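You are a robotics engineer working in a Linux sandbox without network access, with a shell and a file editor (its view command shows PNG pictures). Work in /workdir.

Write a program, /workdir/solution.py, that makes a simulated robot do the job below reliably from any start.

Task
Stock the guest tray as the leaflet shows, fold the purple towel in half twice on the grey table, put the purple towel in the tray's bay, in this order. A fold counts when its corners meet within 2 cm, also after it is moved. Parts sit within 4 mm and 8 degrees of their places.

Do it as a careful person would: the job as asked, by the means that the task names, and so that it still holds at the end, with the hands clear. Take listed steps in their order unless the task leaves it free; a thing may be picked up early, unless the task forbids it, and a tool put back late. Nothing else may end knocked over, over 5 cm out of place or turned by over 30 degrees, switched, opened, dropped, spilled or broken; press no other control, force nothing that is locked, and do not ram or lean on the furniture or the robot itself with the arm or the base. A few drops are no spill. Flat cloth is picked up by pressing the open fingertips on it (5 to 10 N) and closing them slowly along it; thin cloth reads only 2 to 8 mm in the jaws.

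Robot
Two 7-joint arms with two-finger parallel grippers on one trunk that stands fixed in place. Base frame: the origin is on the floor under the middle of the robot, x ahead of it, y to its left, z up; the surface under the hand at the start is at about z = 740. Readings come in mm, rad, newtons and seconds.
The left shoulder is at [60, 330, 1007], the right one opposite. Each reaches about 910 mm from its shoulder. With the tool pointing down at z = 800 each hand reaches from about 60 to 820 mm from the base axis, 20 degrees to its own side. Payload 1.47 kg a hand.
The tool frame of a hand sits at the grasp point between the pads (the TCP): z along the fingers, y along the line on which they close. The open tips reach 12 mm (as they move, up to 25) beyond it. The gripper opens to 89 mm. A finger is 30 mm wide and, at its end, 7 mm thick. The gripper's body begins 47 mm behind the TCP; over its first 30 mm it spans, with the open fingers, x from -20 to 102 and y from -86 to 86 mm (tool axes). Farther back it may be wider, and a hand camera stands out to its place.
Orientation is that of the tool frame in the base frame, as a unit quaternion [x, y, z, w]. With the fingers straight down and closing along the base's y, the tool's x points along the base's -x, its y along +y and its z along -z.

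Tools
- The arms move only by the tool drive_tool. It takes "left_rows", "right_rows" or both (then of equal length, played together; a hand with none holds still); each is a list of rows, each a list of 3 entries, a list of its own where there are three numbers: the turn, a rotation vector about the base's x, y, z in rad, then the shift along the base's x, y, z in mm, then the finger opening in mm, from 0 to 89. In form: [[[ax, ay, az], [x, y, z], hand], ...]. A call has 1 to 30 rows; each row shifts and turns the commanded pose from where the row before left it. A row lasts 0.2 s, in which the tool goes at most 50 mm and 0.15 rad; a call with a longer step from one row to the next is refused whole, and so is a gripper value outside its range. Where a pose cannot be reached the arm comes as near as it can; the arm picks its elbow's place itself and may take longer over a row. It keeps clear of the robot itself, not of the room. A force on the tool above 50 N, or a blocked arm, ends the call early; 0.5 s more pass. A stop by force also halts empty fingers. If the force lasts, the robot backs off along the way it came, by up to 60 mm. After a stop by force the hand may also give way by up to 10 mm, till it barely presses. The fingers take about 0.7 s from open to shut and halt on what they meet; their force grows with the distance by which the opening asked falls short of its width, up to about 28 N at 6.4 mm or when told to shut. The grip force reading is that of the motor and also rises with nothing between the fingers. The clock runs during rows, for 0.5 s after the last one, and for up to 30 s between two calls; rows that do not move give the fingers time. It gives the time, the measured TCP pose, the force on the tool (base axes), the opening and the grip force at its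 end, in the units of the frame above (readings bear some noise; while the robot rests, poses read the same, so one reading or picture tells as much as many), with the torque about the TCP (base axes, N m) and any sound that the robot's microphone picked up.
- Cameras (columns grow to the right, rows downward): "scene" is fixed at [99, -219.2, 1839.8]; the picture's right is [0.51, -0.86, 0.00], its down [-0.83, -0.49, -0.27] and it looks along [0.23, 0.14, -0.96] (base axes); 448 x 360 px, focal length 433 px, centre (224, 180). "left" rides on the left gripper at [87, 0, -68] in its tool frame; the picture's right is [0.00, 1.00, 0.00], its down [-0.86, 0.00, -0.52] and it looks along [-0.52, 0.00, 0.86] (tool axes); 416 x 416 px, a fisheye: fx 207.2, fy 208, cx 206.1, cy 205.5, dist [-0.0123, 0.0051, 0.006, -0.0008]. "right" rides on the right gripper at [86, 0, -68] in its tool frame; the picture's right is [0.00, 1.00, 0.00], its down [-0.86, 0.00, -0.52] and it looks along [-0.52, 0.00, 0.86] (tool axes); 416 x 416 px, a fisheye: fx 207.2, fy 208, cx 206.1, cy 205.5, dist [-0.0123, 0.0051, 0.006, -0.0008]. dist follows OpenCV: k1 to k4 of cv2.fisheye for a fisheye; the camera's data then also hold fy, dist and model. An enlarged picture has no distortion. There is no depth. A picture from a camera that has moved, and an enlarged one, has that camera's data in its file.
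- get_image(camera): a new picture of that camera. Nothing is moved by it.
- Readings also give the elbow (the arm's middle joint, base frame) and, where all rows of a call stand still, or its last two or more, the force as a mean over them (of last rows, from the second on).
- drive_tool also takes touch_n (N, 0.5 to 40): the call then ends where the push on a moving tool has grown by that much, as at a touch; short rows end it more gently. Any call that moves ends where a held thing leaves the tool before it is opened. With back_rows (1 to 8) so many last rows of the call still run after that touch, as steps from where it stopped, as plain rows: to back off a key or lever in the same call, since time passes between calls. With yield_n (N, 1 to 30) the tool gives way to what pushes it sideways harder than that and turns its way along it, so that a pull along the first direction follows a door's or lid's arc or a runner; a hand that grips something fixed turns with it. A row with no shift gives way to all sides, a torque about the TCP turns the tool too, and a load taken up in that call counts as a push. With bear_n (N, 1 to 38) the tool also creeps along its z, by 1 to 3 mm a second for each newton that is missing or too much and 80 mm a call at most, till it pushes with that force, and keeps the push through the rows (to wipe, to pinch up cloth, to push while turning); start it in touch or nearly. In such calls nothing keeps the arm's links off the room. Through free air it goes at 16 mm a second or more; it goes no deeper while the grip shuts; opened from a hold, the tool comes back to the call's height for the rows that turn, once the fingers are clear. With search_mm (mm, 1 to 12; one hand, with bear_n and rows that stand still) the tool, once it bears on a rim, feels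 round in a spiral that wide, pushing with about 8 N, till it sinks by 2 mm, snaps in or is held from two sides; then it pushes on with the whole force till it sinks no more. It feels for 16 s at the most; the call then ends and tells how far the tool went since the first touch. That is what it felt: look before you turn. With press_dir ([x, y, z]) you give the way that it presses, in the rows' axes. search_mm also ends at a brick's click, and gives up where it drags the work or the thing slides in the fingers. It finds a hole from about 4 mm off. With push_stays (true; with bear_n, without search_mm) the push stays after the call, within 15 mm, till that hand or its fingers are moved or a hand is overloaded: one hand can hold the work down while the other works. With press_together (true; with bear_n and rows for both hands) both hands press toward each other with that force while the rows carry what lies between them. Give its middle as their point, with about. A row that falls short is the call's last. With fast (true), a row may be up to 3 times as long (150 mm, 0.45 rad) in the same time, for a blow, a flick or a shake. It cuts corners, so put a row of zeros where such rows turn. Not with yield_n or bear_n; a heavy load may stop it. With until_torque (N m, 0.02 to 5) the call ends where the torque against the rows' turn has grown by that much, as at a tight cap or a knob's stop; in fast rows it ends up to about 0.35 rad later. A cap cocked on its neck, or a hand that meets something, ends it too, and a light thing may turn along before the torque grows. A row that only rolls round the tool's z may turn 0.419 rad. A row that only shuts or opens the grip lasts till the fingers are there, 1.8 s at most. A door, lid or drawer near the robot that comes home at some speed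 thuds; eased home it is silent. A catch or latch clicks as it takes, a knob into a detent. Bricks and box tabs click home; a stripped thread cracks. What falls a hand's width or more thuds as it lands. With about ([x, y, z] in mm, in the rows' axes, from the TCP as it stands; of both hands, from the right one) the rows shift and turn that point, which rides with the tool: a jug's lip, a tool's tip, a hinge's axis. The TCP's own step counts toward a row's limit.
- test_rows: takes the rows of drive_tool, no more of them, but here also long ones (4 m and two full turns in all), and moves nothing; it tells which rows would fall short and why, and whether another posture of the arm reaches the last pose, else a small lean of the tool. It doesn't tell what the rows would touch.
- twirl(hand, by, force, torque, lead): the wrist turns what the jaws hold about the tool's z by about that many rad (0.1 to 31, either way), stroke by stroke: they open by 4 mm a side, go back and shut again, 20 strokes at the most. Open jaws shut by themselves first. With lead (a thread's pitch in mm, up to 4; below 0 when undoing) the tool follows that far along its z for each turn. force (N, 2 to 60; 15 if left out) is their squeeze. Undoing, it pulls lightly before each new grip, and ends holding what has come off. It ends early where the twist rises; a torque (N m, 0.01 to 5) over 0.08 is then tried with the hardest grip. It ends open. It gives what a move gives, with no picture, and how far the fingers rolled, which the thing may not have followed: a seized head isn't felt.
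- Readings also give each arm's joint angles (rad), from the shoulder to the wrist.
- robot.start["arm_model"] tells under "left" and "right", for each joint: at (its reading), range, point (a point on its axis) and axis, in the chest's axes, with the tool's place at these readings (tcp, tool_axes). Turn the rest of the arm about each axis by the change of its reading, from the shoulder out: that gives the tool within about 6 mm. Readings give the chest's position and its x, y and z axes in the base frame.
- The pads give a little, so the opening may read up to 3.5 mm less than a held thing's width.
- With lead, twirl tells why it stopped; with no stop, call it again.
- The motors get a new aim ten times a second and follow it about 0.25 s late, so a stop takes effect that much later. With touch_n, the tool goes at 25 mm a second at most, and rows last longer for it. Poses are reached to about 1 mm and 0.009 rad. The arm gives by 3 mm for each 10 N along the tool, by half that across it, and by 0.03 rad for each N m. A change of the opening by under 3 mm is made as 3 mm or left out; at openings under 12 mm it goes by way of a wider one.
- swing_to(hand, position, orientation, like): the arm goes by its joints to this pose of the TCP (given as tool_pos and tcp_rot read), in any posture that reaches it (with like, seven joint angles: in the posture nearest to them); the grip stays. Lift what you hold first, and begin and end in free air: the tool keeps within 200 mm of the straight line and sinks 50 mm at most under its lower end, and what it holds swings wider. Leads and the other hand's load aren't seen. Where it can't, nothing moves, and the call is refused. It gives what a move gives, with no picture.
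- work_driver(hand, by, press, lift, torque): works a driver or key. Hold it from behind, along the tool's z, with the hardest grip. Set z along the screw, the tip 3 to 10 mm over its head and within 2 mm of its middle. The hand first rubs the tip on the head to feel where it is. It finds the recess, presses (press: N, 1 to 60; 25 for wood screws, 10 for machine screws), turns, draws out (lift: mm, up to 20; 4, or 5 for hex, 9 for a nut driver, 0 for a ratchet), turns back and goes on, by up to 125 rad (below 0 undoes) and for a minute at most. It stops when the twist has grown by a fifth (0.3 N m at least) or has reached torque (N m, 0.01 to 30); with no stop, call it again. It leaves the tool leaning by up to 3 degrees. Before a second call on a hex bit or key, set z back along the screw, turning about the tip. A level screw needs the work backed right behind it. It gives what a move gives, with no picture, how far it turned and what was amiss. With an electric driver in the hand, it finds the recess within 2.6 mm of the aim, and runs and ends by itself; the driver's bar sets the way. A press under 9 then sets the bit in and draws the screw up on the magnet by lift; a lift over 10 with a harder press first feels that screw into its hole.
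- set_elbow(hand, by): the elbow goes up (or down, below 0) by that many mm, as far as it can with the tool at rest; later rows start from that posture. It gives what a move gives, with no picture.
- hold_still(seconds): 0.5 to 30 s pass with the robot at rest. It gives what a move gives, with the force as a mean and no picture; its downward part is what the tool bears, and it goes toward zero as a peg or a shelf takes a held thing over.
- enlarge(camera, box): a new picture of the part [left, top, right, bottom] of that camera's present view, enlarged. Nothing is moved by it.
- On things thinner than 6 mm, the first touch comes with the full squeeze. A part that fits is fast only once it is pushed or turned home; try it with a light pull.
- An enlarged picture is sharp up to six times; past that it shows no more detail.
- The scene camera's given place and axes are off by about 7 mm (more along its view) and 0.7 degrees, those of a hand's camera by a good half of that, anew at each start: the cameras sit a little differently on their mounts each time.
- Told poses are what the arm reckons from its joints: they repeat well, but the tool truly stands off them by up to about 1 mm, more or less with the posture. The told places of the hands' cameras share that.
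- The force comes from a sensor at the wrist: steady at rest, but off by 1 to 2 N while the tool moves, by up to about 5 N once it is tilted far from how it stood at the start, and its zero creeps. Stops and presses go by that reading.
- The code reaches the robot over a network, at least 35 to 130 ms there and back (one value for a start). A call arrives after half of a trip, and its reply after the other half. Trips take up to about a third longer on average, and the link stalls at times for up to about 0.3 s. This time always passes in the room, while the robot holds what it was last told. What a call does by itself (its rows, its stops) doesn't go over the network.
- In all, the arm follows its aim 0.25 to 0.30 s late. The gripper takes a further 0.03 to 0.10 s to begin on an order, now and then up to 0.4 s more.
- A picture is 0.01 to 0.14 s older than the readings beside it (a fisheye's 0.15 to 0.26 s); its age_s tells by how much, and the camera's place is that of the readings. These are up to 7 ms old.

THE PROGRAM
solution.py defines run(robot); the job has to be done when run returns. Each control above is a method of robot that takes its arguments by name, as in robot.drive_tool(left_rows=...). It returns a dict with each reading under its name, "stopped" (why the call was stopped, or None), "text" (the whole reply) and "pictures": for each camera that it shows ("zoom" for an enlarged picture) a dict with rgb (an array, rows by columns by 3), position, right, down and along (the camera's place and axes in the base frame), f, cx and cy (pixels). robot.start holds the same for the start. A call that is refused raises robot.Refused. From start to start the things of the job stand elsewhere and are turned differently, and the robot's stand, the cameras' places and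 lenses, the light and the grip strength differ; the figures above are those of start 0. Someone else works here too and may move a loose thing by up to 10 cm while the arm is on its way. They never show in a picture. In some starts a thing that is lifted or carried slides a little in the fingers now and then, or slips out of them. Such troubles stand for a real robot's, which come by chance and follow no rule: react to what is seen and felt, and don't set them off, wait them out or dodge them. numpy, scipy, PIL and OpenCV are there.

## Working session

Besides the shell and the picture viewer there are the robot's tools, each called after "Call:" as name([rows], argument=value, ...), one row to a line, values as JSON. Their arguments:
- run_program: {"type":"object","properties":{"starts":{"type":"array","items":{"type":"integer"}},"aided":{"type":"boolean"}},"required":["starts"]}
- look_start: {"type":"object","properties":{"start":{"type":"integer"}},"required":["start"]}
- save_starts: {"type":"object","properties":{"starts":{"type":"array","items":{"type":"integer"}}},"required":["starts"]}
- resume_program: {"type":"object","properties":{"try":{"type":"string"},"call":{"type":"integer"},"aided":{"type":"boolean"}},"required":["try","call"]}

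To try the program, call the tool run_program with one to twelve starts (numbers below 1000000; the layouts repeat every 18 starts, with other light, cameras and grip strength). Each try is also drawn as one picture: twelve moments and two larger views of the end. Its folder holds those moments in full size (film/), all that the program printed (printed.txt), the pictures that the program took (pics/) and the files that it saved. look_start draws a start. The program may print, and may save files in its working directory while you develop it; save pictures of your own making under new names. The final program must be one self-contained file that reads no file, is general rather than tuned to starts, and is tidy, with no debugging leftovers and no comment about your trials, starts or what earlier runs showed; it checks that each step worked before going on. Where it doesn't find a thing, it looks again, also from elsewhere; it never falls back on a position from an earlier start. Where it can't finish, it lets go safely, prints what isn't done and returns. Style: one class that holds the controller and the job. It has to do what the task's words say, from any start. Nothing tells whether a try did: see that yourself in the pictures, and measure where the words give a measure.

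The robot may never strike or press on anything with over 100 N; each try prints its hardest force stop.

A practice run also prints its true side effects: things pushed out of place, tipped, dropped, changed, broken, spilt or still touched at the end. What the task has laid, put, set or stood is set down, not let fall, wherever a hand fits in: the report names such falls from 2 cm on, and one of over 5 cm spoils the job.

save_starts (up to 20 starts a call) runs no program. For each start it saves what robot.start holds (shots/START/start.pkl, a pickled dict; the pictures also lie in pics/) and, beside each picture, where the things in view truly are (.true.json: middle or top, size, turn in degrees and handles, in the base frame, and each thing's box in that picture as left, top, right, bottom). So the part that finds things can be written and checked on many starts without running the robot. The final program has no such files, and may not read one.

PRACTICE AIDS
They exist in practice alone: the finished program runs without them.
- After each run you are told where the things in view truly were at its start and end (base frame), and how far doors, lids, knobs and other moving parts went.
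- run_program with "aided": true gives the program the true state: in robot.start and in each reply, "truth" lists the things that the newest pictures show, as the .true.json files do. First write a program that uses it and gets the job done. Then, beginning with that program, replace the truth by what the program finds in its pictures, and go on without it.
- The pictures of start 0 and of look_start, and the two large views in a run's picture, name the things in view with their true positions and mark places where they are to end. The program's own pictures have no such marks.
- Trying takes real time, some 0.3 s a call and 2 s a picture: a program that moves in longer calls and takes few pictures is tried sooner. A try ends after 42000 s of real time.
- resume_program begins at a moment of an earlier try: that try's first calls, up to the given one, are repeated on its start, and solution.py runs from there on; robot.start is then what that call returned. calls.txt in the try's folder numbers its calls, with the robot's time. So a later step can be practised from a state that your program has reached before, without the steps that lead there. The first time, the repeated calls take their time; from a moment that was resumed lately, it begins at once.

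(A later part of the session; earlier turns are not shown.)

```bash
cd /workdir; cat src/a_geometry.py src/b_models.py
```

```text
"""Stock the guest tray, fold the purple towel twice and lay it in the tray's bay.

Lengths are in mm and angles in rad. A pose is a 4x4 matrix. Everything is found with the hand
cameras, by fitting the outlines of simple solid models to the edges in their pictures.
"""
from contextlib import suppress
from functools import lru_cache
from itertools import permutations, product
from types import SimpleNamespace

import cv2
import numpy as np
from scipy import fft, ndimage
from scipy.spatial.transform import Rotation

TABLE = 740.0
UP = np.array([0.0, 0.0, 1.0])
HANDS = ("left", "right")


# ---------------------------------------------------------------------------------------- geometry

def unit(vector):
    vector = np.asarray(vector, float)
    return vector / (np.linalg.norm(vector, axis=-1, keepdims=True) + 1e-12)


def wrap(angle):
    return (angle + np.pi) % (2 * np.pi) - np.pi


def heading(vector):
    return np.arctan2(vector[1], vector[0])


def turn(vector):
    return Rotation.from_rotvec(vector).as_matrix()


def turn_between(first, second):
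    """The rotation vector, in base axes, that takes one pose's orientation to another's."""
    return Rotation.from_matrix(second[:3, :3] @ first[:3, :3].T).as_rotvec()


def close_to(first, second, slack):
    """Whether two poses agree within a distance, and within the turn that moves a point 80 mm off as far."""
    shift, angle = np.linalg.norm([(first - second)[:3, 3], turn_between(first, second)], axis=1)
    return shift < slack and angle < slack / 80


def arc_between(first, second):
    """The shortest rotation vector that takes one direction to another."""
    axis = np.cross(first, second)
    return unit(axis) * np.arctan2(np.linalg.norm(axis), first @ second)


def frame(position=(0, 0, 0), rotation=np.eye(3)):
    pose = np.eye(4)
    pose[:3, :3], pose[:3, 3] = rotation, position
    return pose


def shifted(pose, shift):
    return frame(pose[:3, 3] + shift, pose[:3, :3])


def inverse(pose):
    return frame(-pose[:3, 3] @ pose[:3, :3], pose[:3, :3].T)


def outward(pose, points):
    """Points given in a pose's frame, as seen from outside it."""
    return np.asarray(points) @ pose[:3, :3].T + pose[:3, 3]


def inward(pose, points):
    return (np.asarray(points) - pose[:3, 3]) @ pose[:3, :3]


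def block(x, y, z, radius=0):
    """An upright box with rounded corners, from its spans: middle, half sizes and radius."""
    spans = np.array([x, y, z], float)
    return np.r_[spans.mean(1), np.ptp(spans, axis=1) / 2, radius]


def box_corners(half):
    return np.array(list(product((-1, 1), repeat=3))) * half


def distance(blocks, points):
    """Signed distance from points to the nearest of some blocks."""
    out = np.abs(points[..., None, :] - blocks[:, :3]) - blocks[:, 3:6]
    radius = blocks[:, 6]
    x, y, z = out[..., 0] + radius, out[..., 1] + radius, out[..., 2]
    side = np.hypot(np.maximum(x, 0), np.maximum(y, 0)) + np.minimum(np.maximum(x, y), 0) - radius
    return (np.hypot(np.maximum(side, 0), np.maximum(z, 0)) + np.minimum(np.maximum(side, z), 0)).min(-1)


def rim(length, width, z, radius=0, x=0, y=0):
    """The corners of a level rectangle with rounded corners."""
    angles = np.linspace(0, np.pi / 2, 7 if radius else 1)
    points = []
    for quarter, (sx, sy) in enumerate(((1, 1), (-1, 1), (-1, -1), (1, -1))):
        for angle in angles + quarter * np.pi / 2:
            points.append([x + sx * (length / 2 - radius) + radius * np.cos(angle),
                           y + sy * (width / 2 - radius) + radius * np.sin(angle), z])
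    return np.array(points)


def circle(radius, z, x=0, y=0):
    return rim(2 * radius, 2 * radius, z, radius, x, y)


def along(corners, spacing):
    """Evenly spaced points on a closed polygon, and its direction at each."""
    steps = np.roll(corners, -1, 0) - corners
    lengths = np.linalg.norm(steps, axis=1)
    ends = np.cumsum(lengths)
    places = np.arange(spacing / 2, ends[-1], spacing)
    side = np.searchsorted(ends, places)
    directions = unit(steps[side])
    return corners[side] + directions * (places - ends[side] + lengths[side])[:, None], directions


def surface_points(blocks, spacing):
    points = []
    for solid in blocks:
        for z in np.linspace(-solid[5], solid[5], int(2 * solid[5] / spacing) + 2):
            points.append(along(rim(*2 * solid[3:5], solid[2] + z, solid[6], *solid[:2]), spacing / 2)[0])
    return np.concatenate(points)


def fingertip(opening):
    """How far the fingertips reach beyond the TCP."""
    return float(np.interp(opening, [0, 15, 28, 44, 56, 70, 89], [24.6, 25.2, 25.1, 23.7, 22, 18.8, 12.5]))


def gripper_blocks(opening):
    """The gripper, its camera and the wrist, in the tool frame."""
    tip, gap = fingertip(opening), opening / 2
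    blocks = [block((-20, 37), (-52, 52), (-150, -47), 15), block((30, 102), (-26, 26), (-112, -47)),
              block((-53, -30), (-25, 25), (-115, -75)), block((-52, 52), (-52, 52), (-290, -140), 50)]
    for side in (-1, 1):
        for wide, thick, near, far in ((15, 8, 0, 10), (15, 12, 10, 30), (16, 20, 30, 40), (19, 30, 40, 52),
                                       (19, 41, 52, 85)):
            blocks.append(block((-wide, wide), (side * gap, side * (gap + thick)), (tip - far, tip - near)))
    return np.array(blocks)


# ------------------------------------------------------------------------------------------ models

def make_shape(blocks, hulls=(), lines=(), underside=(), spacing=3.0, halo=1.5):
    """Blocks give the bulk, hulls the silhouette, lines the edges that show from above and underside the others."""
    blocks = np.array(blocks)
    return SimpleNamespace(blocks=blocks, hulls=[np.concatenate(hull) for hull in hulls], lines=list(lines),
                           underside=list(underside), half=(np.abs(blocks[:, :3]) + blocks[:, 3:6]).max(0),
                           spacing=spacing, halo=halo)


def make_thing(name, pose):
    return SimpleNamespace(name=name, shape=SHAPES[name], pose=pose, support=0.0, seen=0, rating=0.0)


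BOTTLES = ("yellow", "pink", "green")
FLAT = ("dish", "rack", "soap")
ROUND = (*BOTTLES, "mug")
PARTS = (*FLAT, *ROUND)
GROUNDS = ("board", "towel", "tray")
# Ratings above which a thing is taken to be there, and above which there is no need to look further.
SURE, PLAIN = 0.3, 0.48
RINGS = ((87.5, 101.9), (123.1, 61.8), (51.9, 61.8))
SEATS = {"dish": (87.5, -85.7, 28), "rack": (87.5, -85.7, 26.5), "soap": (87.5, -85.7, 45), "mug": (87.5, -5.4, 48)}
BAY = (-54.5, 0, 7)
# The turns, in degrees, by which a flat part that is dropped may come to rest on another face.
FALLS = {"dish": [(180, 0, 0)], "rack": [(180, 0, 0)], "soap": [(90, 0, 0), (0, 90, 0)]}
SLATS = (-30, -10, 10, 30)
# Hue, its tolerance (both in degrees) and the least saturation, in Lab colours with the table as grey.
COLOURS = {"yellow": (89, 10, 0.45), "pink": (16, 22, 0.2), "green": (136, 20, 0.25), "mug": (-90, 22, 0.1),
           "soap": (69, 8, 0.39), "board": (70, 12, 0.18), "towel": (-48, 16, 0.22), "cream": (70, 60, 0.032),
           "washed pink": (0, 22, 0.06), "washed yellow": (103, 13, 0.36)}
TRAY_BLOCKS = [block((-145, 145), (-125, 125), (0, 7)), block((30, 145), (-125, 125), (0, 24.5)),
               block((-145, -139), (-125, 125), (0, 24.5)), block((-145, 30), (119, 125), (0, 24.5)),
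               block((-145, 30), (-125, -119), (0, 24.5))]
DECK_LINES = [circle(26.7, 24.6, 87.5, -5.4), rim(90.5, 60.3, 25, 0, 87.5, -85.7), rim(115, 173, 25, 0, 87.5, 38.3),
              *(circle(radius, 25.25, *ring) for ring in RINGS for radius in (20.7, 15.5))]
SHAPES = {
    "fingers": make_shape(
        [block((0, 1), (0, 1), (-99, -98))], spacing=1.5,
        hulls=[[rim(28.8, 6.5, 11.7, 0, -1.1, 49.05 * side), rim(28.8, 9, -12, 0, -1.1, 50.3 * side)]
               for side in (-1, 1)]),
    "tray": make_shape(TRAY_BLOCKS, [[rim(290, 250, 1), rim(290, 250, 24.5)]], DECK_LINES, halo=-1),
    "deck": make_shape(TRAY_BLOCKS, lines=DECK_LINES),
    "board": make_shape([block((-150, 150), (-85, 85), (0, 9))], lines=[rim(300, 170, 9)], spacing=6.0, halo=-1),
    "leaflet": make_shape([block((0.5 * z - 3, 200), (-250, 250), (z, z + 30)) for z in range(0, 270, 30)]),
    "walls": make_shape([block((-900, 900), span, (0, 900)) for span in ((15, 500), (-1950, -1470))]),
    "towel": make_shape([block((-173, 173), (-123, 123), (0, 4))], halo=-9),
    "bundle": make_shape([block((-68, 68), (-50, 50), (-50, 50))]),
    "dish": make_shape(
        [block((-42.5, 42.5), (-28, 28), (-9, -6), 8)]
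        + [block((-37, 37), (25.4 * side, 28 * side), (-9, 9)) for side in (-1, 1)]
        + [block((39.9 * side, 42.5 * side), (-23, 23), (-9, 9)) for side in (-1, 1)],
        hulls=[[rim(85, 56, 8.6, 8), rim(84, 55, -8, 8)]], lines=[rim(85, 56, 8.6, 8), rim(79.8, 50.8, 9, 6)]),
    "rack": make_shape(
        [block((x - 5, x + 5), (-22, 22), (0, 4.5)) for x in SLATS]
        + [block((-35, 35), (y - 4, y + 4), (-4.5, 0)) for y in (-15, 15)],
        lines=[rim(9.6, 43.8, 4.5, x=x) for x in SLATS],
        underside=[rim(9.6, 43.8, 0, x=x) for x in SLATS] + [rim(69.6, 7.6, -4.5, y=y) for y in (-15, 15)]),
    "soap": make_shape(
        [block((-31, 31), (-20, 20), (-7, 7), 8), block((-25, 25), (-14, 14), (-13, 13), 3)],
        hulls=[[rim(45.5 + 17 * np.cos(a), 23.5 + 17 * np.cos(a), side * (5 + 8.25 * np.sin(a)), 0.1 + 8.5 * np.cos(a))
                for a in np.linspace(0, np.pi / 2, 5) for side in (-1, 1)]]),
    "mug": make_shape(
        [block((-28.3, 28.3), (-28.3, 28.3), (20, 41), 28.3), block((-25, 25), (-25, 25), (-41, 20), 25)],
        hulls=[[circle(28.6, 41), circle(25, -41)]], lines=[circle(28.6, 41), circle(25.5, 41)]),
    **dict.fromkeys(BOTTLES, make_shape(
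        [block((-14, 14), (-14, 14), (-41, 22), 14), block((-10, 10), (-10, 10), (22, 41), 10)],
        hulls=[[circle(13, -41), circle(14, -38), circle(14, 21), circle(10.4, 26)],
               [circle(10.3, 27), circle(10.3, 40.6)]],
        lines=[circle(10.3, 40.6)], spacing=2.0)),
}
```

```bash
cd /workdir; cat src/c_vision.py; sed -n 1,170p src/d_find.py
```

```text
# ------------------------------------------------------------------------------------------ vision

# How far the shift and the turn of a free thing, and of one that rests level, may be from a guess.
FREE_DOUBT = (9, 9, 5, 0.1, 0.1, 0.3)
LEVEL_DOUBT = (9, 9, 0.01, 1e-4, 1e-4, 0.3)
# How far edges are looked for, round by round, when the guess is a close one.
SHORT_REACHES = (3, 2, 1.2, 1)


def eye_pose(view):
    return view.tool @ view.camera.correction @ view.mount


def project(view, points):
    """Pixel places of points; those behind the camera land far outside the picture."""
    x, y, z = np.moveaxis(inward(eye_pose(view), points), -1, 0)
    if view.fisheye is None:
        scale = 1 / np.maximum(z, 1e-3)
    else:
        off = np.hypot(x, y) + 1e-9
        angle = np.minimum(np.arctan2(off, z), 1.6)
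        square, (k1, k2, k3, k4) = angle * angle, view.fisheye
        scale = angle * (1 + square * (k1 + square * (k2 + square * (k3 + square * k4)))) / off
    return np.stack([x * scale, y * scale], -1) * view.focal + view.centre


def sample(image, pixels):
    places = np.clip(pixels - 0.5, -9, 999).astype(np.float32)
    return cv2.remap(image, places, None, cv2.INTER_LINEAR)


def make_view(picture, camera, tool, opening):
    """A picture with its camera, in Lab colours, and the part of it that shows the room."""
    axes = Rotation.from_matrix(np.array([picture[name] for name in ("right", "down", "along")]).T).as_matrix()
    view = SimpleNamespace(mount=inverse(tool) @ frame(picture["position"], axes), camera=camera, tool=tool,
                           focal=np.array([picture["f"], picture.get("fy", picture["f"])]),
                           centre=np.array([picture["cx"], picture["cy"]]),
                           fisheye=np.array(picture["dist"]) if picture.get("model") else None)
    rgb = cv2.GaussianBlur(np.asarray(picture["rgb"], np.float32), (0, 0), 0.7)
    rows, columns = np.indices(rgb.shape[:2])
    room = np.ones(rgb.shape[:2], np.uint8)
    if view.fisheye is not None:
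        room[np.hypot(columns - view.centre[0], rows - view.centre[1]) > 1.07 * view.focal[0]] = 0
        room[rows > view.centre[1] + 0.6 * view.focal[1]] = 0
    for solid in (block((-60, 38), (-52, 52), (-48, -46)), *gripper_blocks(opening)[4:]):
        corners = solid[:3] + box_corners(solid[3:6] + 1)
        pixels = np.clip(project(view, outward(tool, corners)), -9999, 9999)
        cv2.fillConvexPoly(room, cv2.convexHull(pixels.astype(np.int32)), 0)
    view.room = cv2.erode(room, np.ones((5, 5), np.uint8), borderValue=0).astype(np.float32)
    if camera.grey is None:
        camera.grey = table_grey(view, rgb)
    view.rgb = rgb * (0.55 / camera.grey)
    view.lab = cv2.cvtColor(np.clip(view.rgb * 0.75, 0, 1), cv2.COLOR_RGB2Lab)
    view.exposed = ((view.lab[..., 0] > 5) & (rgb.max(2) < 240)).astype(np.float32)
    view.bright = (view.lab[..., 0] > 34) & (rgb.min(2) < 248)
    view.colours = {}
    return view


def table_grey(view, rgb):
    """The colour of the grey table in a wide picture: the commonest of its pale colours."""
    ground = ground_grid(eye_pose(view)[:2, 3], 260, 5, TABLE)
    pixels = project(view, ground)
    colours = sample(rgb, pixels)[sample(view.room, pixels) > 0.5]
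    pale = colours[(np.ptp(colours, axis=1) < 0.27 * colours.max(1)) & (colours.max(1) > 60)]
    pale = pale[pale.sum(1) >= np.percentile(pale.sum(1), 35)]
    return np.median(pale, 0).astype(np.float32)


def ground_grid(middle, reach, cell, z):
    """A level grid of points; x grows with the column and y with the row."""
    x, y = np.meshgrid(*(at + np.arange(-far, far + cell / 2, cell) for at, far in zip(middle, np.ones(2) * reach)))
    return np.stack([x, y, np.full_like(x, z, float)], -1)


def outline(shape, eye):
    """Points and directions of the edges that a shape shows to an eye in its own frame."""
    loops = [line for line in shape.lines if eye[2] > line[0, 2] + 5 or not shape.hulls]
    if eye[2] < 0 and shape.underside:
        loops = list(shape.underside)
    for hull in shape.hulls:
        rays = hull - eye
        ahead = unit(rays.mean(0))
        right = unit(np.cross(ahead, [0.31, 0.55, 0.13]))
        flat = rays @ np.c_[right, np.cross(ahead, right)] / np.maximum(rays @ ahead, 1)[:, None]
        loops.append(hull[cv2.convexHull(flat.astype(np.float32), returnPoints=False)[:, 0]])
    points, directions = zip(*(along(loop, shape.spacing) for loop in loops))
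    return np.concatenate(points), np.concatenate(directions)


def in_sight(view, points, thing, others):
    """Which points on a thing are hidden neither by the gripper, nor by itself or others."""
    seen = sample(view.room, project(view, points)[None])[0] > 0.5
    eye = eye_pose(view)[:3, 3]
    rays = points[:, None] + unit(eye - points)[:, None] * np.r_[2.5, 5, 8:130:7][:, None]
    for other in [thing] + [other for other in others if other is not thing]:
        local = inward(other.pose, rays[seen])
        near = (np.abs(local) < other.shape.half + 3).all(-1)
        hidden = np.zeros(near.shape, bool)
        hidden[near] = distance(other.shape.blocks, local[near]) < (-0.7 if other is thing else other.shape.halo)
        seen[seen] = ~hidden.any(1)
    return seen


def match_edges(view, thing, others, reach):
    """For each visible point of a thing's outline, the likeliest edge within reach in a picture.

    Gives the points, the growth of their image offset per mm, that offset and the edge's clearness.
    """
    points, directions = outline(thing.shape, inward(thing.pose, eye_pose(view)[:3, 3]))
    points, directions = outward(thing.pose, points), directions @ thing.pose[:3, :3].T
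    seen = in_sight(view, points, thing, others)
    if seen.sum() < 8:
        return None
    points, directions = points[seen], directions[seen]
    pixels = project(view, points)
    slopes = project(view, points[:, None] + np.eye(3)) - pixels[:, None]
    tangents = unit(np.einsum("ni,nij->nj", directions, slopes))
    normals = tangents[:, ::-1] * [-1, 1]
    growth = np.einsum("nij,nj->ni", slopes, normals)
    span = max(2.0, reach * np.median(np.linalg.norm(growth, axis=1)))
    steps = np.arange(-np.ceil(span) - 2, np.ceil(span) + 3)
    strips = [sample(view.lab, (pixels + side * tangents)[:, None] + normals[:, None] * steps[:, None])
              for side in (-1.5, 0, 1.5)]
    across = np.linalg.norm(np.gradient(sum(strips) / 3, axis=1), axis=2)
    lengthwise = np.linalg.norm(strips[2] - strips[0], axis=2) / 3
    before, middle, after = across[:, :-2], across[:, 1:-1], across[:, 2:]
    strength = np.maximum(middle - 1.5 * lengthwise[:, 1:-1], 0) ** 2
    clearness = strength / (strength + 0.8 ** 2) * ((middle >= before) & (middle > after))
    best = np.argmax(clearness * middle ** 0.3 * np.exp(-2 * (steps[1:-1] / span) ** 2), axis=1)
    before, middle, after, clearness = (v[np.arange(len(best)), best] for v in (before, middle, after, clearness))
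    offset = steps[1:-1][best] + np.clip((after - before) / (2 * (2 * middle - before - after) + 1e-6), -1, 1)
    return points, growth, offset, clearness


def fit(things, views, others=(), reaches=(5, 3, 2, 1.2, 1), doubt=FREE_DOUBT, axes=np.eye(3), camera=None):
    """Move things until their outlines lie on the edges in the views, and rate each by its support.

    doubt tells how far shift and turn, in the given axes, may depart from the first guess. With a
    camera, the place of that camera on its hand is found too.
    """
    size = 6 * len(things) + 6
    stiffness = np.diag(1 / np.r_[np.tile(doubt, len(things)), np.ones(6)] ** 2)
    frames = np.kron(np.eye(size // 3), axes)
    stiffness = frames @ stiffness @ frames.T
    if camera:
        stiffness[-6:, -6:] = camera.stiffness
    gone = np.zeros(size)
    for reach in reaches:
        equations, offsets, weights, spans = [], [], [], []
        for index, thing in enumerate(things):
            support = count = 0
            for view in views:
                matches = match_edges(view, thing, others, reach)
                if matches is None:
                    continue
                points, growth, offset, clearness = matches
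                scale = np.linalg.norm(growth, axis=1)
                noise = np.hypot(0.4, 0.2 * scale)
                rows = np.zeros((len(points), size))
                rows[:, 6 * index:6 * index + 6] = np.c_[growth, np.cross(points - thing.pose[:3, 3], growth)]
                if view.camera is camera:
                    local = growth @ view.tool[:3, :3]
                    rows[:, -6:] = -np.c_[local, np.cross(inward(view.tool, points), local)]
                equations.append(rows / noise[:, None])
                offsets.append(offset / noise)
                weights.append(clearness / 6)
                spans.append(np.maximum(1, reach * scale / noise / 3))
                support += np.sum(clearness * np.exp(-(offset / noise / 2.5) ** 2))
                count += len(points)
            thing.support, thing.seen = support / (count + 15), count
        if not equations:
            return None
        equations, offsets, weights, spans = map(np.concatenate, (equations, offsets, weights, spans))
        step = np.zeros(size)
        for tighten in (2, 1, 1, 1):
            weighted = equations.T * (weights / (1 + ((equations @ step - offsets) / spans / tighten) ** 2))
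            firmness = weighted @ equations + stiffness
            step = np.linalg.solve(firmness, weighted @ offsets - stiffness @ gone)
        gone += step
        for thing, move in zip(things, step.reshape(-1, 6)):
            thing.pose = frame(thing.pose[:3, 3] + move[:3], turn(move[3:]) @ thing.pose[:3, :3])
        if camera:
            camera.correction = frame(step[-6:-3], turn(step[-3:])) @ camera.correction
    return firmness[-6:, -6:]


def calibrate_on_fingers(views):
    """Find a camera's place from its open fingers, which alone stay dark in all its wide pictures."""
    view = SimpleNamespace(**vars(views[0]))
    camera = view.camera
    lightness = np.minimum(np.max([each.lab[..., 0] for each in views], 0), 30)
    view.lab, view.room = np.dstack([lightness] * 3), np.ones_like(view.room)
    fingers = make_thing("fingers", view.tool)
    camera.stiffness = np.diag(1 / np.array([6, 4, 6, 0.002, 0.002, 0.003]) ** 2)
    firmness = fit([fingers], [view], reaches=(14, 10, 7, 5, 3, 2, 1), doubt=[1e-4] * 3 + [1e-6] * 3, camera=camera)
    if fingers.support > 0.35:
        camera.stiffness = 4 * firmness
    else:
        camera.correction = np.eye(4)


def colour_map(view, name):
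    """How much each pixel has the colour of a thing, from 0 to 1."""
    if name not in view.colours:
        hue, tolerance, saturation = COLOURS[name]
        light, a, b = np.moveaxis(view.lab, -1, 0)
        off = np.abs(wrap(np.arctan2(b, a) - np.radians(hue))) / np.radians(tolerance)
        vivid = np.hypot(a, b) / (light + 16) / saturation
        share = np.clip(2.5 - 2 * off, 0, 1) * np.clip(5 * vivid - 4.5, 0, 1) * (light > 4)
        if "washed " + name in COLOURS:
            share = np.maximum(share, colour_map(view, "washed " + name) * view.bright)
        view.colours[name] = share.astype(np.float32)
    return view.colours[name]


def mosaic(views, name, ground):
    """How much the points of a grid have the colour of a thing, as a mean over views."""
    total, count = 0, 0.2
    for view in views:
        pixels = project(view, ground)
        room = sample(view.room, pixels)
        total, count = total + room * sample(colour_map(view, name), pixels), count + room
    return total / count


def peaks(scores, count, apart):
    """Layer, row and column of the best few separate maxima in a stack of score maps."""
    best, found = scores.max(0), []
    for _ in range(count):
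        row, column = np.unravel_index(best.argmax(), best.shape)
        found.append((scores[:, row, column].argmax(), row, column))
        best[max(row - apart, 0):row + apart + 1, max(column - apart, 0):column + apart + 1] = -9
    return found


def spectra(stencils, shape):
    """Fourier transforms that slide centred stencils over a map of some shape."""
    half = stencils.shape[1] // 2
    padded = np.zeros((len(stencils), *(fft.next_fast_len(side + half + 1) for side in shape)), np.complex64)
    padded[:, :2 * half + 1, :2 * half + 1] = stencils
    return fft.fft2(np.roll(padded, (-half, -half), (1, 2))).conj()


def slide(transforms, field):
    spectrum = fft.fft2(field.astype(np.complex64), transforms.shape[1:])
    return np.array([fft.ifft2(spectrum * each)[:len(field), :field.shape[1]].real for each in transforms])


def outline_scores(points, directions, views, ground, yaws):
    """How well a level outline, at each yaw and place of a grid, meets edges that run its way."""
    cell = ground[0, 1, 0] - ground[0, 0, 0]
    size = int(np.linalg.norm(points[:, :2], axis=1).max() / cell) + 2
    stencils = np.zeros((len(yaws), 2 * size + 1, 2 * size + 1), np.complex64)
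    for stencil, spin in zip(stencils, np.exp(1j * yaws)):
        places = (points[:, 0] + 1j * points[:, 1]) * spin / cell + size * (1 + 1j)
        normals = 1j * (directions[:, 0] + 1j * directions[:, 1]) * spin
        np.add.at(stencil, (np.rint(places.imag).astype(int), np.rint(places.real).astype(int)), normals ** 2)
    transforms = spectra(stencils / len(points), ground.shape[:2])
    scores, cover = np.zeros((len(yaws), *ground.shape[:2]), np.float32), 0.7
    for view in views:
        pixels = project(view, ground)
        weight = sample(view.room, pixels) * np.clip(2.2 * unit(eye_pose(view)[:3, 3] - ground)[..., 2] - 0.9, 0, 1)
        down, across = np.gradient(sample(view.lab, pixels), axis=(0, 1))
        field = ((across + 1j * down) ** 2).sum(2)
        field = ndimage.gaussian_filter(field / (np.abs(field) + 1.2 ** 2) * weight, 0.7)
        for score, match in zip(scores, slide(transforms, field)):
            score += 0.25 * match + 0.75 * cv2.dilate(match, np.ones((5, 5), np.uint8))
        cover = cover + ndimage.uniform_filter(weight, size)
    return scores / cover.astype(np.float32)


def beside(thing, points, margin):
    """Which points lie off the ground that a level thing covers."""
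    return (np.abs(inward(thing.pose, points)) > thing.shape.half + margin)[..., :2].any(-1)


def outline_guesses(name, views, zone, others):
    """Level poses within a zone at which a flat thing's outline shows."""
    shape = SHAPES[name]
    points, directions = outline(shape, np.array([0, 0, 5000.0]))
    top = 5 if name == "soap" else points[:, 2].max()
    middle = (points.max(0) + points.min(0)) * [0.5, 0.5, 0] + UP * top
    large = name in ("tray", "board")
    yaws = np.radians(np.arange(0, 360 if name == "tray" else 180, 3 if large else 6))
    ground = ground_grid(*zone, 3 if large else 2, TABLE + top)
    if not large:
        heights = ground_height(ground.reshape(-1, 3), others).reshape(ground.shape[:2])
        ground[..., 2] += shape.half[2] + np.maximum(heights - TABLE, 7)
    scores = outline_scores(points - middle, directions, views, ground, yaws)
    colour = "board" if name == "rack" else name
    if colour in COLOURS:
        scores *= 0.2 + ndimage.uniform_filter(mosaic(views, colour, ground), int(shape.half[1] / 2))
    for thing in others:
        if thing.name == "leaflet":
            scores *= inward(thing.pose, ground)[..., 0] < -12
        elif thing.name == "tray" and large:
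            scores *= beside(thing, ground, 10)
        elif thing.name in PARTS and not large:
            scores[:, (np.abs(inward(thing.pose, ground)) < thing.shape.half + 8).all(-1)] *= 0.6
    return [frame(ground[row, column], turn(UP * yaws[layer])) @ frame(-middle)
            for layer, row, column in peaks(scores, 3 if large else 6, 10)]


def colour_guesses(name, views, zone):
    """Standing and lying poses within a zone that would fill a round thing with its colour."""
    radius = SHAPES[name].half[0]
    standing = np.mean([mosaic(views, name, ground_grid(*zone, 2, TABLE + z)) for z in (25, 45, 65, 85)], 0)
    ground = ground_grid(*zone, 2, TABLE + 4 + radius)
    flat = mosaic(views, name, ground)
    guesses = [frame([*ground[row, column, :2], TABLE + 48])
               for _, row, column in peaks(cv2.GaussianBlur(standing, (0, 0), radius / 4)[None], 2, 12)
               if standing[row, column] > 0.1]
    yaws = np.radians(np.arange(0, 180, 7.5))
    stencils = np.array([(np.abs(ground_grid((0, 0), 50, 2, 0) @ turn(UP * yaw)) < [41, radius, 1]).all(2)
                         for yaw in yaws])
    scores = slide(spectra(stencils / stencils.sum((1, 2), keepdims=True), flat.shape), flat)
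    for layer, row, column in peaks(scores, 2, 25):
        if scores[layer, row, column] > 0.1:
            guesses += [frame(ground[row, column], turn(UP * yaws[layer]) @ turn([0, way * np.pi / 2, 0]))
                        for way in (-1, 1)]
    return guesses


def colour_share(thing, colour, views, others):
    """The share of a thing's visible outside that has a colour, glare and deep shade left aside."""
    hits = count = 0
    for view in views:
        points, _ = outline(thing.shape, inward(thing.pose, eye_pose(view)[:3, 3]))
        points = outward(thing.pose, points)
        points = points[in_sight(view, points, thing, others)]
        if len(points):
            inside = project(view, 0.75 * points + 0.25 * thing.pose[:3, 3])[None]
            hits += sample(colour_map(view, colour) * view.exposed, inside).sum()
            count += sample(view.exposed, inside).sum()
    return (hits + 2) / (count + 5)


def rating(thing, views, others):
    """How well a fitted thing agrees with the views; above SURE it is taken to be there."""
    share = colour_share(thing, thing.name, views, others) if thing.name in COLOURS else 1
    if thing.name == "dish":
        share = 1 - colour_share(thing, "board", views, others)
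    return thing.support * min(1, share / 0.6)


def refit(name, pose, views, others, reaches=(7, 5, 3, 2, 1.2), **options):
    """A thing fitted to the views from a first guess, with its rating."""
    thing, others = make_thing(name, pose), [other for other in others if other.name != name]
    options.setdefault("doubt", FREE_DOUBT if name in PARTS else LEVEL_DOUBT)
    fit([thing], views, others, reaches, **options)
    thing.rating = rating(thing, views, others)
    return thing


def refit_expected(name, pose, views, others, departures, **options):
    """Like refit, for a part that is expected close to a pose but may have made one of some departures."""
    expected = refit(name, pose, views, others, SHORT_REACHES, **options)
    departed = best_of(refit(name, departure @ pose, views, others, **options) for departure in departures)
    return departed if departed.rating > 1.12 * expected.rating else expected


def refit_held(name, pose, views, others, tool):
    """Like refit, for a part in the jaws, which may have slid down or tipped between them but can't have risen."""
    options = dict(doubt=(5, 0.6, 5, 0.02, 0.2, 0.02), axes=tool[:3, :3])
    slides = [tool @ frame(UP * down, turn([0, pitch, 0])) @ inverse(tool)
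              for down, pitch in ((0, 0), (7, 0), (3, 0.2), (3, -0.2), (15, 0)) if down < GRIP_DEPTH.get(name, 20)]
    thing = refit_expected(name, pose, views, others, slides, **options)
    across, _, down = (thing.pose - pose)[:3, 3] @ tool[:3, :3]
    if name in FLAT and (down < -3 or abs(across) > 7):
```

```bash
cd /workdir; sed -n 171,330p src/d_find.py; cat src/d_plan.py
```

```text
        return refit(name, pose, views, others, SHORT_REACHES, **options)
    return thing


def ground_height(points, things):
    """The height of the table, with the board, towel or tray on it, under each of some points."""
    heights = np.full(len(points), TABLE)
    for ground in (thing for thing in things if thing.name in GROUNDS):
        blocks = ground.shape.blocks
        over = (np.abs(inward(ground.pose, points)[:, None] - blocks[:, :3]) < blocks[:, 3:6])[..., :2].all(2)
        heights += (over * (blocks[:, 2] + blocks[:, 5])).max(1)
    return heights


def levelled(name, pose, others):
    """The nearest pose in which a part rests level on the ground under its middle, or in its seat."""
    if name == "soap" and pose[2, 2] < -0.7:
        pose = pose @ frame(rotation=turn([np.pi, 0, 0]))
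    half, upmost = SHAPES[name].half, np.abs(pose[2, :3]).argmax()
    if name in ROUND and abs(pose[2, 2]) < 0.7:
        tilt, height = arc_between(pose[:3, 2], unit(pose[:3, 2] * [1, 1, 0])), half[0] - 3 * (name == "mug")
    else:
        tilt, height = arc_between(pose[:3, upmost], UP * np.sign(pose[2, upmost])), half[upmost]
    height += ground_height(pose[None, :3, 3], others)[0]
    for tray in (thing for thing in others if thing.name == "tray" and name in FLAT):
        if np.linalg.norm((inward(tray.pose, pose[:3, 3]) - SEATS[name])[:2]) < 7:
            height = TABLE + SEATS[name][2]
    return frame([*pose[:2, 3], height], turn(tilt) @ pose[:3, :3])


def refit_resting(name, pose, views, others):
    """Like refit, but a part is tried both level and leaning, as it does over the board's edge."""
    # The rack also looks much the same one slat further on.
    steps = (0, -20, 20) if name == "rack" else (0,)
    tries = [refit(name, pose @ frame([step, 0, 0]), views, others) for step in steps]
    level = levelled(name, best_of(tries).pose, others)
    if name in FLAT:
        tries += [refit(name, level @ frame(rotation=turn(lean)), views, others)
                  for lean in ([0.22, 0, 0], [-0.22, 0, 0], [0, 0.22, 0], [0, -0.22, 0])]
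    best = best_of(tries)
    resting = refit(name, level, views, others, doubt=LEVEL_DOUBT)
    if resting.rating > 0.88 * best.rating:
        return resting
    points = outward(best.pose, surface_points(best.shape.blocks, 8))
    sunk = (ground_height(points, [other for other in others if other.name != "tray"]) - points[:, 2]).max()
    best.pose = shifted(best.pose, UP * np.clip(sunk - 1, 0, 4))
    return best


def refit_fallen(name, pose, views, others):
    """Like refit_resting, but a flat part is also tried on the other faces that it may have landed on."""
    thing = refit_resting(name, pose, views, others)
    faces = [levelled(name, thing.pose @ frame(rotation=turn(np.radians(each))), others) for each in FALLS.get(name, ())]
    fallen = best_of([thing, *(refit(name, face, views, others, doubt=LEVEL_DOUBT) for face in faces)])
    return fallen if fallen.rating > 1.2 * thing.rating else thing


def best_of(things):
    return max(things, key=lambda thing: thing.rating)


def find(name, views, zone, others, hints=()):
    """A thing as found within a zone (middle and reach) or at one of some likely poses; see its rating."""
    if name in ROUND:
        guesses = [levelled(name, guess, others) for guess in colour_guesses(name, views, zone)]
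    else:
        guesses = outline_guesses(name, views, zone, others)
    found = [refit(name, guess, views, others) for guess in guesses] or [make_thing(name, frame([*zone[0], TABLE]))]
    best = refit_resting(name, best_of(found).pose, views, others) if name in PARTS else best_of(found)
    return best_of([best, *(refit(name, hint, views, others) for hint in hints)])


def find_seats(tray, views):
    """Where the leaflet puts each part, in the tray's frame; a bottle goes into the ring of its colour."""
    def agreement(rings):
        return sum(mosaic(views, name, outward(tray.pose, circle(18, 25, *ring))[None]).mean()
                   for name, ring in zip(BOTTLES, rings))
    rings = max(permutations(RINGS), key=agreement)
    places = {**SEATS, **{name: (*ring, 48) for name, ring in zip(BOTTLES, rings)}}
    return {name: frame(place) for name, place in places.items()}


def find_leaflet(views, tray):
    """The leaflet, from where its cream and brown paper begins behind the other things."""
    ground, yaws = ground_grid((660, -100), (140, 520), 4, TABLE + 2), np.radians(np.arange(-20, 21, 2.0))
    paper = np.maximum(mosaic(views, "cream", ground), mosaic(views, "board", ground)) * beside(tray, ground, 30)
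    x, y, _ = np.moveaxis(np.array([ground_grid((0, 0), 272, 4, 0) @ turn(UP * yaw) for yaw in yaws]), -1, 0)
    stencils = 2.0 * ((x > 2) & (x < 40) & (np.abs(y) < 210)) - ((np.abs(x) < 40) & (np.abs(y) < 250))
    layer, row, column = peaks(slide(spectra(stencils, paper.shape), paper), 1, 1)[0]
    return make_thing("leaflet", frame([*ground[row, column, :2], TABLE], turn(UP * yaws[layer])))


def find_walls(views):
    """The walls beside the table, from where its grey gives way to cream on the left."""
    ground, surplus = ground_grid((500, 580), (160, 180), 4, TABLE), 0
    for view in views:
        pixels = project(view, ground)
        surplus = surplus + sample(view.room * (colour_map(view, "cream") * view.exposed - 0.6), pixels).sum(1)
    return make_thing("walls", frame([500, ground[np.cumsum(surplus).argmin(), 0, 1], TABLE]))


def find_brink(views):
    """The x of the table's near edge, where the dark floor gives way to it."""
    ground = ground_grid((260, -100), (120, 400), 2, TABLE)
    total, count = 0, 0.1
    for view in views:
        pixels = project(view, ground)
        room = sample(view.room, pixels)
        total, count = total + room * sample(view.lab[..., 0], pixels), count + room
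    light = np.median(total / count, 0)
    rise = np.diff(light[:-10]).argmax()
    return ground[0, rise + (light[rise:] > 0.9 * light[rise + 8]).argmax(), 0]


def find_towel(views, height, yaw=None):
    """The towel with its size and corners (near left, near right, far right, far left), or None."""
    ground = ground_grid((450, -100), (300, 600), 2, TABLE + height)
    purple = cv2.morphologyEx((mosaic(views, "towel", ground) > 0.5).astype(np.uint8), cv2.MORPH_OPEN, np.ones((3, 3)))
    joined = cv2.morphologyEx(purple, cv2.MORPH_CLOSE, np.ones((23, 23)))
    borders, _ = cv2.findContours(joined, cv2.RETR_EXTERNAL, cv2.CHAIN_APPROX_NONE)
    border = max(borders, key=cv2.contourArea, default=None)
    if border is None or cv2.contourArea(border) < 800:
        return None
    points = ground[border[:, 0, 1], border[:, 0, 0]]
    yaw = wrap(4 * np.radians(cv2.minAreaRect(border)[2])) / 4 if yaw is None else yaw
    axes = frame(rotation=turn(UP * yaw))
    local, corners = inward(axes, points), []
    for diagonal in np.array([[-1, 1, 0], [-1, -1, 0], [1, -1, 0], [1, 1, 0]]):
        corner = local[(local @ diagonal).argmax()].copy()
        inside = (corner - local) * diagonal
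        for axis in (0, 1):
            edge = (inside[:, axis] < 12) & (np.abs(inside[:, 1 - axis] - 32) < 20)
            corner[axis] = local[edge, axis].mean() if edge.any() else corner[axis]
        corners.append(corner - 1.5 * diagonal)
    corners = outward(axes, corners)
    ahead = corners[2] + corners[3] - corners[0] - corners[1]
    towel = make_thing("towel", frame([*corners.mean(0)[:2], TABLE], turn(UP * heading(ahead))))
    towel.corners, towel.border = corners, points
    towel.size = np.ptp(inward(towel.pose, points), axis=0)[:2] - 4
    towel.rating = 4 * cv2.contourArea(border) / np.prod(towel.size + 4)
    return towel


def towel_misfit(towel, views, height):
    """How long a stretch shows ground just inside the towel's known border, or purple just outside it."""
    diagonals = np.sign(inward(towel.pose, towel.corners))[:, :2] @ towel.pose[:3, :2].T
    inner, outer = (along(towel.corners * [1, 1, 0] + margin * diagonals, 4)[0] + UP * TABLE for margin in (-12, 12))
    stretch = 0
    for view in views:
        bare, purple = view.room * (colour_map(view, "towel") < 0.3), view.room * (colour_map(view, "towel") > 0.7)
        stretch += 4 * sample(bare, project(view, inner + UP * height / 3)[None]).sum()
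        stretch += 4 * sample(purple, project(view, outer + [[UP * 0], [UP * height]])).min(0).sum()
    return stretch


# ---------------------------------------------------------------------------------------- planning

SHOULDERS = {"left": np.array([60.0, 330, 1007]), "right": np.array([60.0, -330, 1007])}
# Where the tools wait and where they look over the table from, and which way their cameras stand out.
PARKING = {"left": (300, 480, 60), "right": (340, -540, 0)}
SURVEY = {"left": ((400, 330, -90), (363, 400, 0), (363, 230, 0), (363, 60, 0), (400, 140, 90), (400, 350, 90)),
          "right": ((440, -150, 90), (430, -340, 90), (400, -400, 0), (430, -480, -90), (430, -300, -90),
                    (450, -100, -90))}
PARTS_ZONE = ((410, 240), (230, 400))
TRAY_ZONE = ((430, -400), (260, 340))
TABLE_ZONE = ((430, -20), (260, 660))
# How far below its top a flat part is gripped.
GRIP_DEPTH = {"dish": 10, "rack": 7, "soap": 16}
# How much poorer the hold is on a flat part's ends than on its long sides.
END_GRIP_COST = {"dish": 9, "rack": 5, "soap": 1.5}
# The height above the table that the fingertips keep over the rim round a flat part's seat.
TIP_FLOOR = {"dish": 26, "rack": 38.5, "soap": 38.5}
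# How far a part may be from its seat, sideways, in height and in angle.
PLAY = {name: np.array([3.2, 4, 0.11] if name in ("rack", "soap") else [4.5, 4.5, 0.12]) for name in PARTS}
# How much more is allowed before a part that has been put right is handled again.
LENIENCE = 1.35
# Where a part that meets the rim of its seat is tried, along the closing line and across it.
NUDGES = ((0, 0, 0), (1.9, 0, 0), (-1.9, 0, 0), (0, 1.9, 0), (0, -1.9, 0))
# The height above which nothing stands but the leaflet.
CLEAR = TABLE + 108


def pointing_down(position, camera_heading, lean=(0, 0, 0)):
    return frame(position, turn(lean) @ turn(UP * camera_heading) @ np.diag([1.0, -1, -1]))


def backed(pose, by):
    return pose @ frame(UP * -by)


def bearing(hand, position):
    return heading(position - SHOULDERS[hand])


def posture(hand, pose):
    """A tool's lean, and its swivel, which is 0 when the camera points away from the shoulder."""
    lean = arc_between(-UP, pose[:3, 2])
    return lean, wrap(heading(turn(-lean) @ pose[:3, 0]) - bearing(hand, pose[:3, 3]))


def wrist_offset(hand, pose):
    """Where the wrist stands from the shoulder, seen from above."""
    return (backed(pose, 250)[:3, 3] - SHOULDERS[hand])[:2]


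def handy_joints(hand, pose):
    """Joint angles near the best posture for a tool pose; the left elbow leans inward, away from the wall."""
    aim, swivel = bearing(hand, pose[:3, 3]), posture(hand, pose)[1]
    stretch = np.clip((np.linalg.norm(wrist_offset(hand, pose)) - 360) / 200, -0.5 * (hand == "left"), 1.3)
    if hand == "right":
        return np.array([aim - 0.4, 1.2 * stretch - 0.4, 0.4, 2.3 - 0.9 * stretch, 0.15 - 0.6 * stretch, 1.2, -swivel])
    forward, sideways = 0.75 * stretch - 0.25, 0.7
    roll = np.arctan2(sideways, -forward)
    return np.array([-aim - roll, -np.hypot(forward, sideways), roll, 2.3 - 0.9 * stretch, sideways, 1.2, swivel])


def solve_joints(model, chest, pose, angles):
    """The joint angles, close to some first ones, that bring an arm's tool to a pose."""
    for _ in range(12):
        link, points, axes = chest, [], []
        for point, axis, angle in zip(model["point"], unit(model["axis"]), angles - model["at"]):
            points.append(outward(link, point))
            axes.append(link[:3, :3] @ axis)
            link = link @ frame(point, turn(axis * angle)) @ inverse(frame(point))
        tool = link @ frame(model["tcp"], np.transpose(model["tool_axes"]))
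        slopes = np.c_[np.cross(axes, tool[:3, 3] - points) / 1000, axes].T
        step = np.linalg.pinv(slopes, 0.01) @ np.r_[(pose - tool)[:3, 3] / 1000, turn_between(tool, pose)]
        angles = angles + step / max(1, np.abs(step).max() / 0.4)
    return np.clip(angles, *np.transpose(model["range"]))


def glide(hand, start, end, count):
    """Poses on a straight line, turning the way round that the wrist allows."""
    (lean, swivel), (last_lean, last_swivel) = posture(hand, start), posture(hand, end)
    poses = []
    for share in np.linspace(0, 1, count + 1)[1:]:
        position = start[:3, 3] + share * (end - start)[:3, 3]
        poses.append(pointing_down(position, bearing(hand, position) + swivel + share * (last_swivel - swivel),
                                   lean + share * (last_lean - lean)))
    return poses


def strain(hand, pose):
    """How awkward a tool pose is for an arm; infinite if it is out of reach, or would turn an elbow to the wall."""
    lean, swivel = posture(hand, pose)
    wrist = wrist_offset(hand, pose)
    reach, tilt = np.linalg.norm(wrist), np.linalg.norm(lean)
    nearest, most_tilt, twist = (238, 0.65, swivel - 0.45) if hand == "left" else (0, 1.3, swivel)
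    if max(abs(swivel), abs(twist)) > 2.75 or not nearest < reach < 690 or tilt > most_tilt:
        return np.inf
    leaning_in = max(0, pose[:2, 2] @ wrist / reach)
    return ((twist / 2.4) ** 4 + tilt + 3 * tilt ** 2 + max(0, (reach - 620) / 50, (265 - reach) / 15) ** 2
            + leaning_in * max(0, 450 - reach) / 25)


@lru_cache(None)
def gripper_points(opening):
    blocks = gripper_blocks(opening)
    tips = list(product(range(-12, 13, 4), (-opening / 2 - 4, opening / 2 + 4), [fingertip(opening)]))
    return np.concatenate([surface_points(blocks[:4], 36), surface_points(blocks[4:], 16), tips])


def forearm_points(pose):
    """How far to either side the forearm may bulge out above a tool."""
    return backed(pose, 250)[:3, 3] + [[0, 125, 50], [0, -125, 50]]


def gaps(points, things):
    """The distance from each point to the nearest thing, as far as it is under 50 mm."""
    nearest = np.full(len(points), 50.0)
    for thing in things:
        local = inward(thing.pose, points)
        near = (np.abs(local) < thing.shape.half + 50).all(1)
        nearest[near] = np.minimum(nearest[near], distance(thing.shape.blocks, local[near]))
    return nearest


def crowding(pose, opening, things):
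    """How little room the gripper has at a pose; infinite if it would touch something."""
    local = gripper_points(round(opening))
    points, allowance = outward(pose, local), 5 * (local[:, 2] < -20)
    if gaps(forearm_points(pose), things).min() < 0:
        return np.inf
    floor = np.minimum(points[:, 2] - TABLE, gaps(points, [thing for thing in things if thing.name in GROUNDS]))
    side = (gaps(points, [thing for thing in things if thing.name not in GROUNDS]) - allowance / 2).min()
    if (floor - allowance).min() < 1 or side < 1.5:
        return np.inf
    return 4 * max(0, 1 - side / 14) ** 2


def grip(point, closing, down, pitch, width, depth):
    """A tool pose, pitched about its closing line, whose fingers shut on a width and reach past a point."""
    approach = turn(closing * pitch) @ down
    reach = (depth - 15 * abs(np.sin(pitch))) / np.cos(pitch)
    rotation = np.c_[np.cross(closing, approach), closing, approach]
    return frame(point + approach * (reach - fingertip(width)), rotation)


def grips(thing):
    """Ways to take a part as it lies: the tool's pose, the width met, the most room round it and a cost."""
    pose, half, found = thing.pose, thing.shape.half, []
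    if thing.name in FLAT:
        top = outward(pose, UP * half[2])
        pitches = (0, 0.2, -0.2, 0.4, -0.4)
        for axis, way, aside, pitch, share in product((1, 0), (1, -1), (0, 9, -9), pitches, (1, 0.7)):
            width, depth = 2 * half[axis], share * GRIP_DEPTH[thing.name]
            if share == 1 or abs(pitch) < 0.3:
                take = grip(top + aside * pose[:3, 1 - axis], way * pose[:3, axis], -pose[:3, 2], pitch, width, depth)
                cost = 0.08 * abs(aside) + 8 * abs(pitch) + 8 * (1 - share) + END_GRIP_COST[thing.name] * (axis == 0)
                found.append((take, width, 89 - width, cost))
        if thing.name == "rack":
            found += [(grip(top, way * pose[:3, 0], -pose[:3, 2], 0, 30, 4), 30, 3.5, 9) for way in (1, -1)]
    elif pose[2, 2] > 0.7:
        point, width = outward(pose, UP * (26 if thing.name == "mug" else 14)), 2 * half[0]
        for yaw, pitch in product(np.radians(np.arange(0, 360, 15)), (0, 0.4, -0.4)):
            closing = unit(np.cross(pose[:3, 2], turn(UP * yaw)[0]))
            found.append((grip(point, closing, -pose[:3, 2], pitch, width, 11 + 12 * abs(pitch)), width, 16, 0))
    else:
        point, width = outward(pose, UP * 8), 2 * half[0]
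        for pitch, way, roll in product((-0.35, 0, 0.35, 0.6, 0.8, 1.0), (1, -1), (0, 0.3, -0.3)):
            down = turn(pose[:3, 2] * roll) @ -UP
            closing, depth = way * unit(np.cross(pose[:3, 2], down)), min(half[0] - 3.5, 20) - 20 * abs(roll)
            found.append((grip(point, closing, down, way * pitch, width, depth), width, 16, 25 * abs(roll)))
    return found


def turns_of(name, pose, alike=True):
    """A pose turned about its upright; if alike, only as the part's symmetry makes it look the same."""
    step = 180 if alike and name in FLAT else 15
    return [pose @ frame(rotation=turn(UP * yaw)) for yaw in np.radians(np.arange(0, 360, step))]


def nearest_turn(name, goal, pose):
    """Of the poses that a part's symmetry makes the same as a goal, the one nearest to a pose."""
    if name in FLAT:
        return min(turns_of(name, goal), key=lambda each: np.linalg.norm(turn_between(pose, each)))
    return frame(goal[:3, 3], turn(arc_between(pose[:3, 2], goal[:3, 2])) @ pose[:3, :3])


def misfit(name, pose, goal):
    """How far a part is from a goal, sideways, in height and in angle, its symmetry set aside."""
    error = (pose - goal)[:3, 3]
    angle = np.linalg.norm(turn_between(pose, nearest_turn(name, goal, pose)))
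    return np.array([np.hypot(*error[:2]), abs(error[2]), angle])


def free_spots(thing, things, shunned):
    """A few standing poses for a part on clear ground that both hands reach, the best first.

    shunned gives poses to stay away from, each with a distance.
    """
    name, half = thing.name, thing.shape.half
    lying = name in ROUND and thing.pose[2, 2] < 0.7
    under = circle(np.hypot(half[0], half[2 if lying else 1]) + 7, TABLE + 15)
    standing = [other for other in things if other.name not in ("board", "towel")]
    # The towel keeps a lying bottle from rolling, but is a poor floor for a standing one.
    on_towel = -3 if lying else 1 if name in FLAT else 3
    rated, spots = [], []
    for x, y in product(range(330, 511, 15), range(-150, 261, 15)):
        heights = ground_height(under + [x, y, 0], things) - TABLE
        room = gaps(under + [x, y, 0], standing).min()
        reach = max(np.hypot(x - shoulder[0], y - shoulder[1]) for shoulder in SHOULDERS.values())
        if np.ptp(heights) < (5 if name in FLAT else 1) and heights.max() < 10 and room > 7 and reach < 660:
            cost = (np.ptp(heights) / 2 + (heights.max() == 4) * on_towel + (50 - room) / 10
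                    + np.hypot(x - 410, y - 40) / 120)
            rated.append((cost, (x, y, TABLE + heights.max() + half[2])))
    for _, place in sorted(rated):
        if len(spots) < 4 and all(np.linalg.norm(pose[:3, 3] - place) > apart for pose, apart in shunned):
            spots.append(frame(place))
            shunned = [*shunned, (spots[-1], 50)]
    return spots


def placings(plan, place, others, direct):
    """Ways to set down in its seat, or at a free spot, what a hand holds as planned, the best first.

    A round part that is held too squarely to be stood up is laid down again, its top toward the right arm.
    """
    options, goals, extra = [], turns_of(plan.name, place, direct), 0 if direct else 4
    if direct and plan.name in FLAT:
        others = [other for other in others if other.name not in FLAT]
    lay = not direct and plan.name in ROUND and plan.hold[2, 2] > (-0.7 if plan.hand == "left" else -0.3)
    if lay:
        lying = levelled(plan.name, frame(place[:3, 3], pointing_down(UP, 0)[:3, :3] @ plan.hold[:3, :3]), others)
        goals, extra = [frame(lying[:3, 3], goal[:3, :3] @ lying[:3, :3]) for goal in goals], 14
    for goal in sorted(goals, key=lambda goal: strain(plan.hand, goal @ inverse(plan.hold)))[:16]:
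        put = goal @ inverse(plan.hold)
        cost = strain(plan.hand, put) + 0.15 * abs(posture(plan.hand, put)[1] - posture(plan.hand, plan.take)[1])
        if np.isfinite(cost):
            cost += crowding(shifted(put, UP * 3), plan.width + plan.slack / 2, others)
        if np.isfinite(cost):
            cost += plan.cost + extra + 2 * lay * goal[:3, 2] @ unit((goal[:3, 3] - SHOULDERS["right"]) * [1, 1, 0])
            options.append(SimpleNamespace(**{**vars(plan), "cost": cost, "goal": goal, "put": put, "direct": direct}))
    return sorted(options, key=lambda option: option.cost)


def takings(hand, thing, others, failed):
    """Ways for a hand to take a part, the best first; tool poses that have failed before count against theirs."""
    options, grounds = [], [other for other in others if other.name in GROUNDS]
    for take, width, room, cost in grips(thing):
        cost += strain(hand, take)
        if np.isfinite(cost):
            cost, slack = min((cost + crowding(take, width + slack, others) + (16 - slack) / 6, slack)
                              for slack in {min(16, room), min(10, room)})
        if np.isfinite(cost) and np.isfinite(crowding(shifted(take, UP), width, grounds)):
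            cost += 3 * sum(close_to(take, each, 20) for each in failed)
            options.append(SimpleNamespace(name=thing.name, hand=hand, cost=cost, take=take, width=width, slack=slack,
                                           hold=inverse(take) @ thing.pose))
    return sorted(options, key=lambda option: option.cost)


def raised(pose, plan=None, spare=0):
    """A tool pose, lifted if need be until the gripper and what it holds pass over everything."""
    points = gripper_points(50)
    if plan:
        points = np.r_[points, outward(plan.hold, box_corners(SHAPES[plan.name].half))]
    return shifted(pose, UP * max(0, CLEAR + spare - outward(pose, points)[:, 2].min()))


def route(hand, start, end, plan=None):
    """Poses that lead up, across and down from one pose to another."""
    across = glide(hand, raised(start, plan), raised(end, plan), 5)
    return [raised(pose, plan) for pose in (start, *across)] + [end]
```

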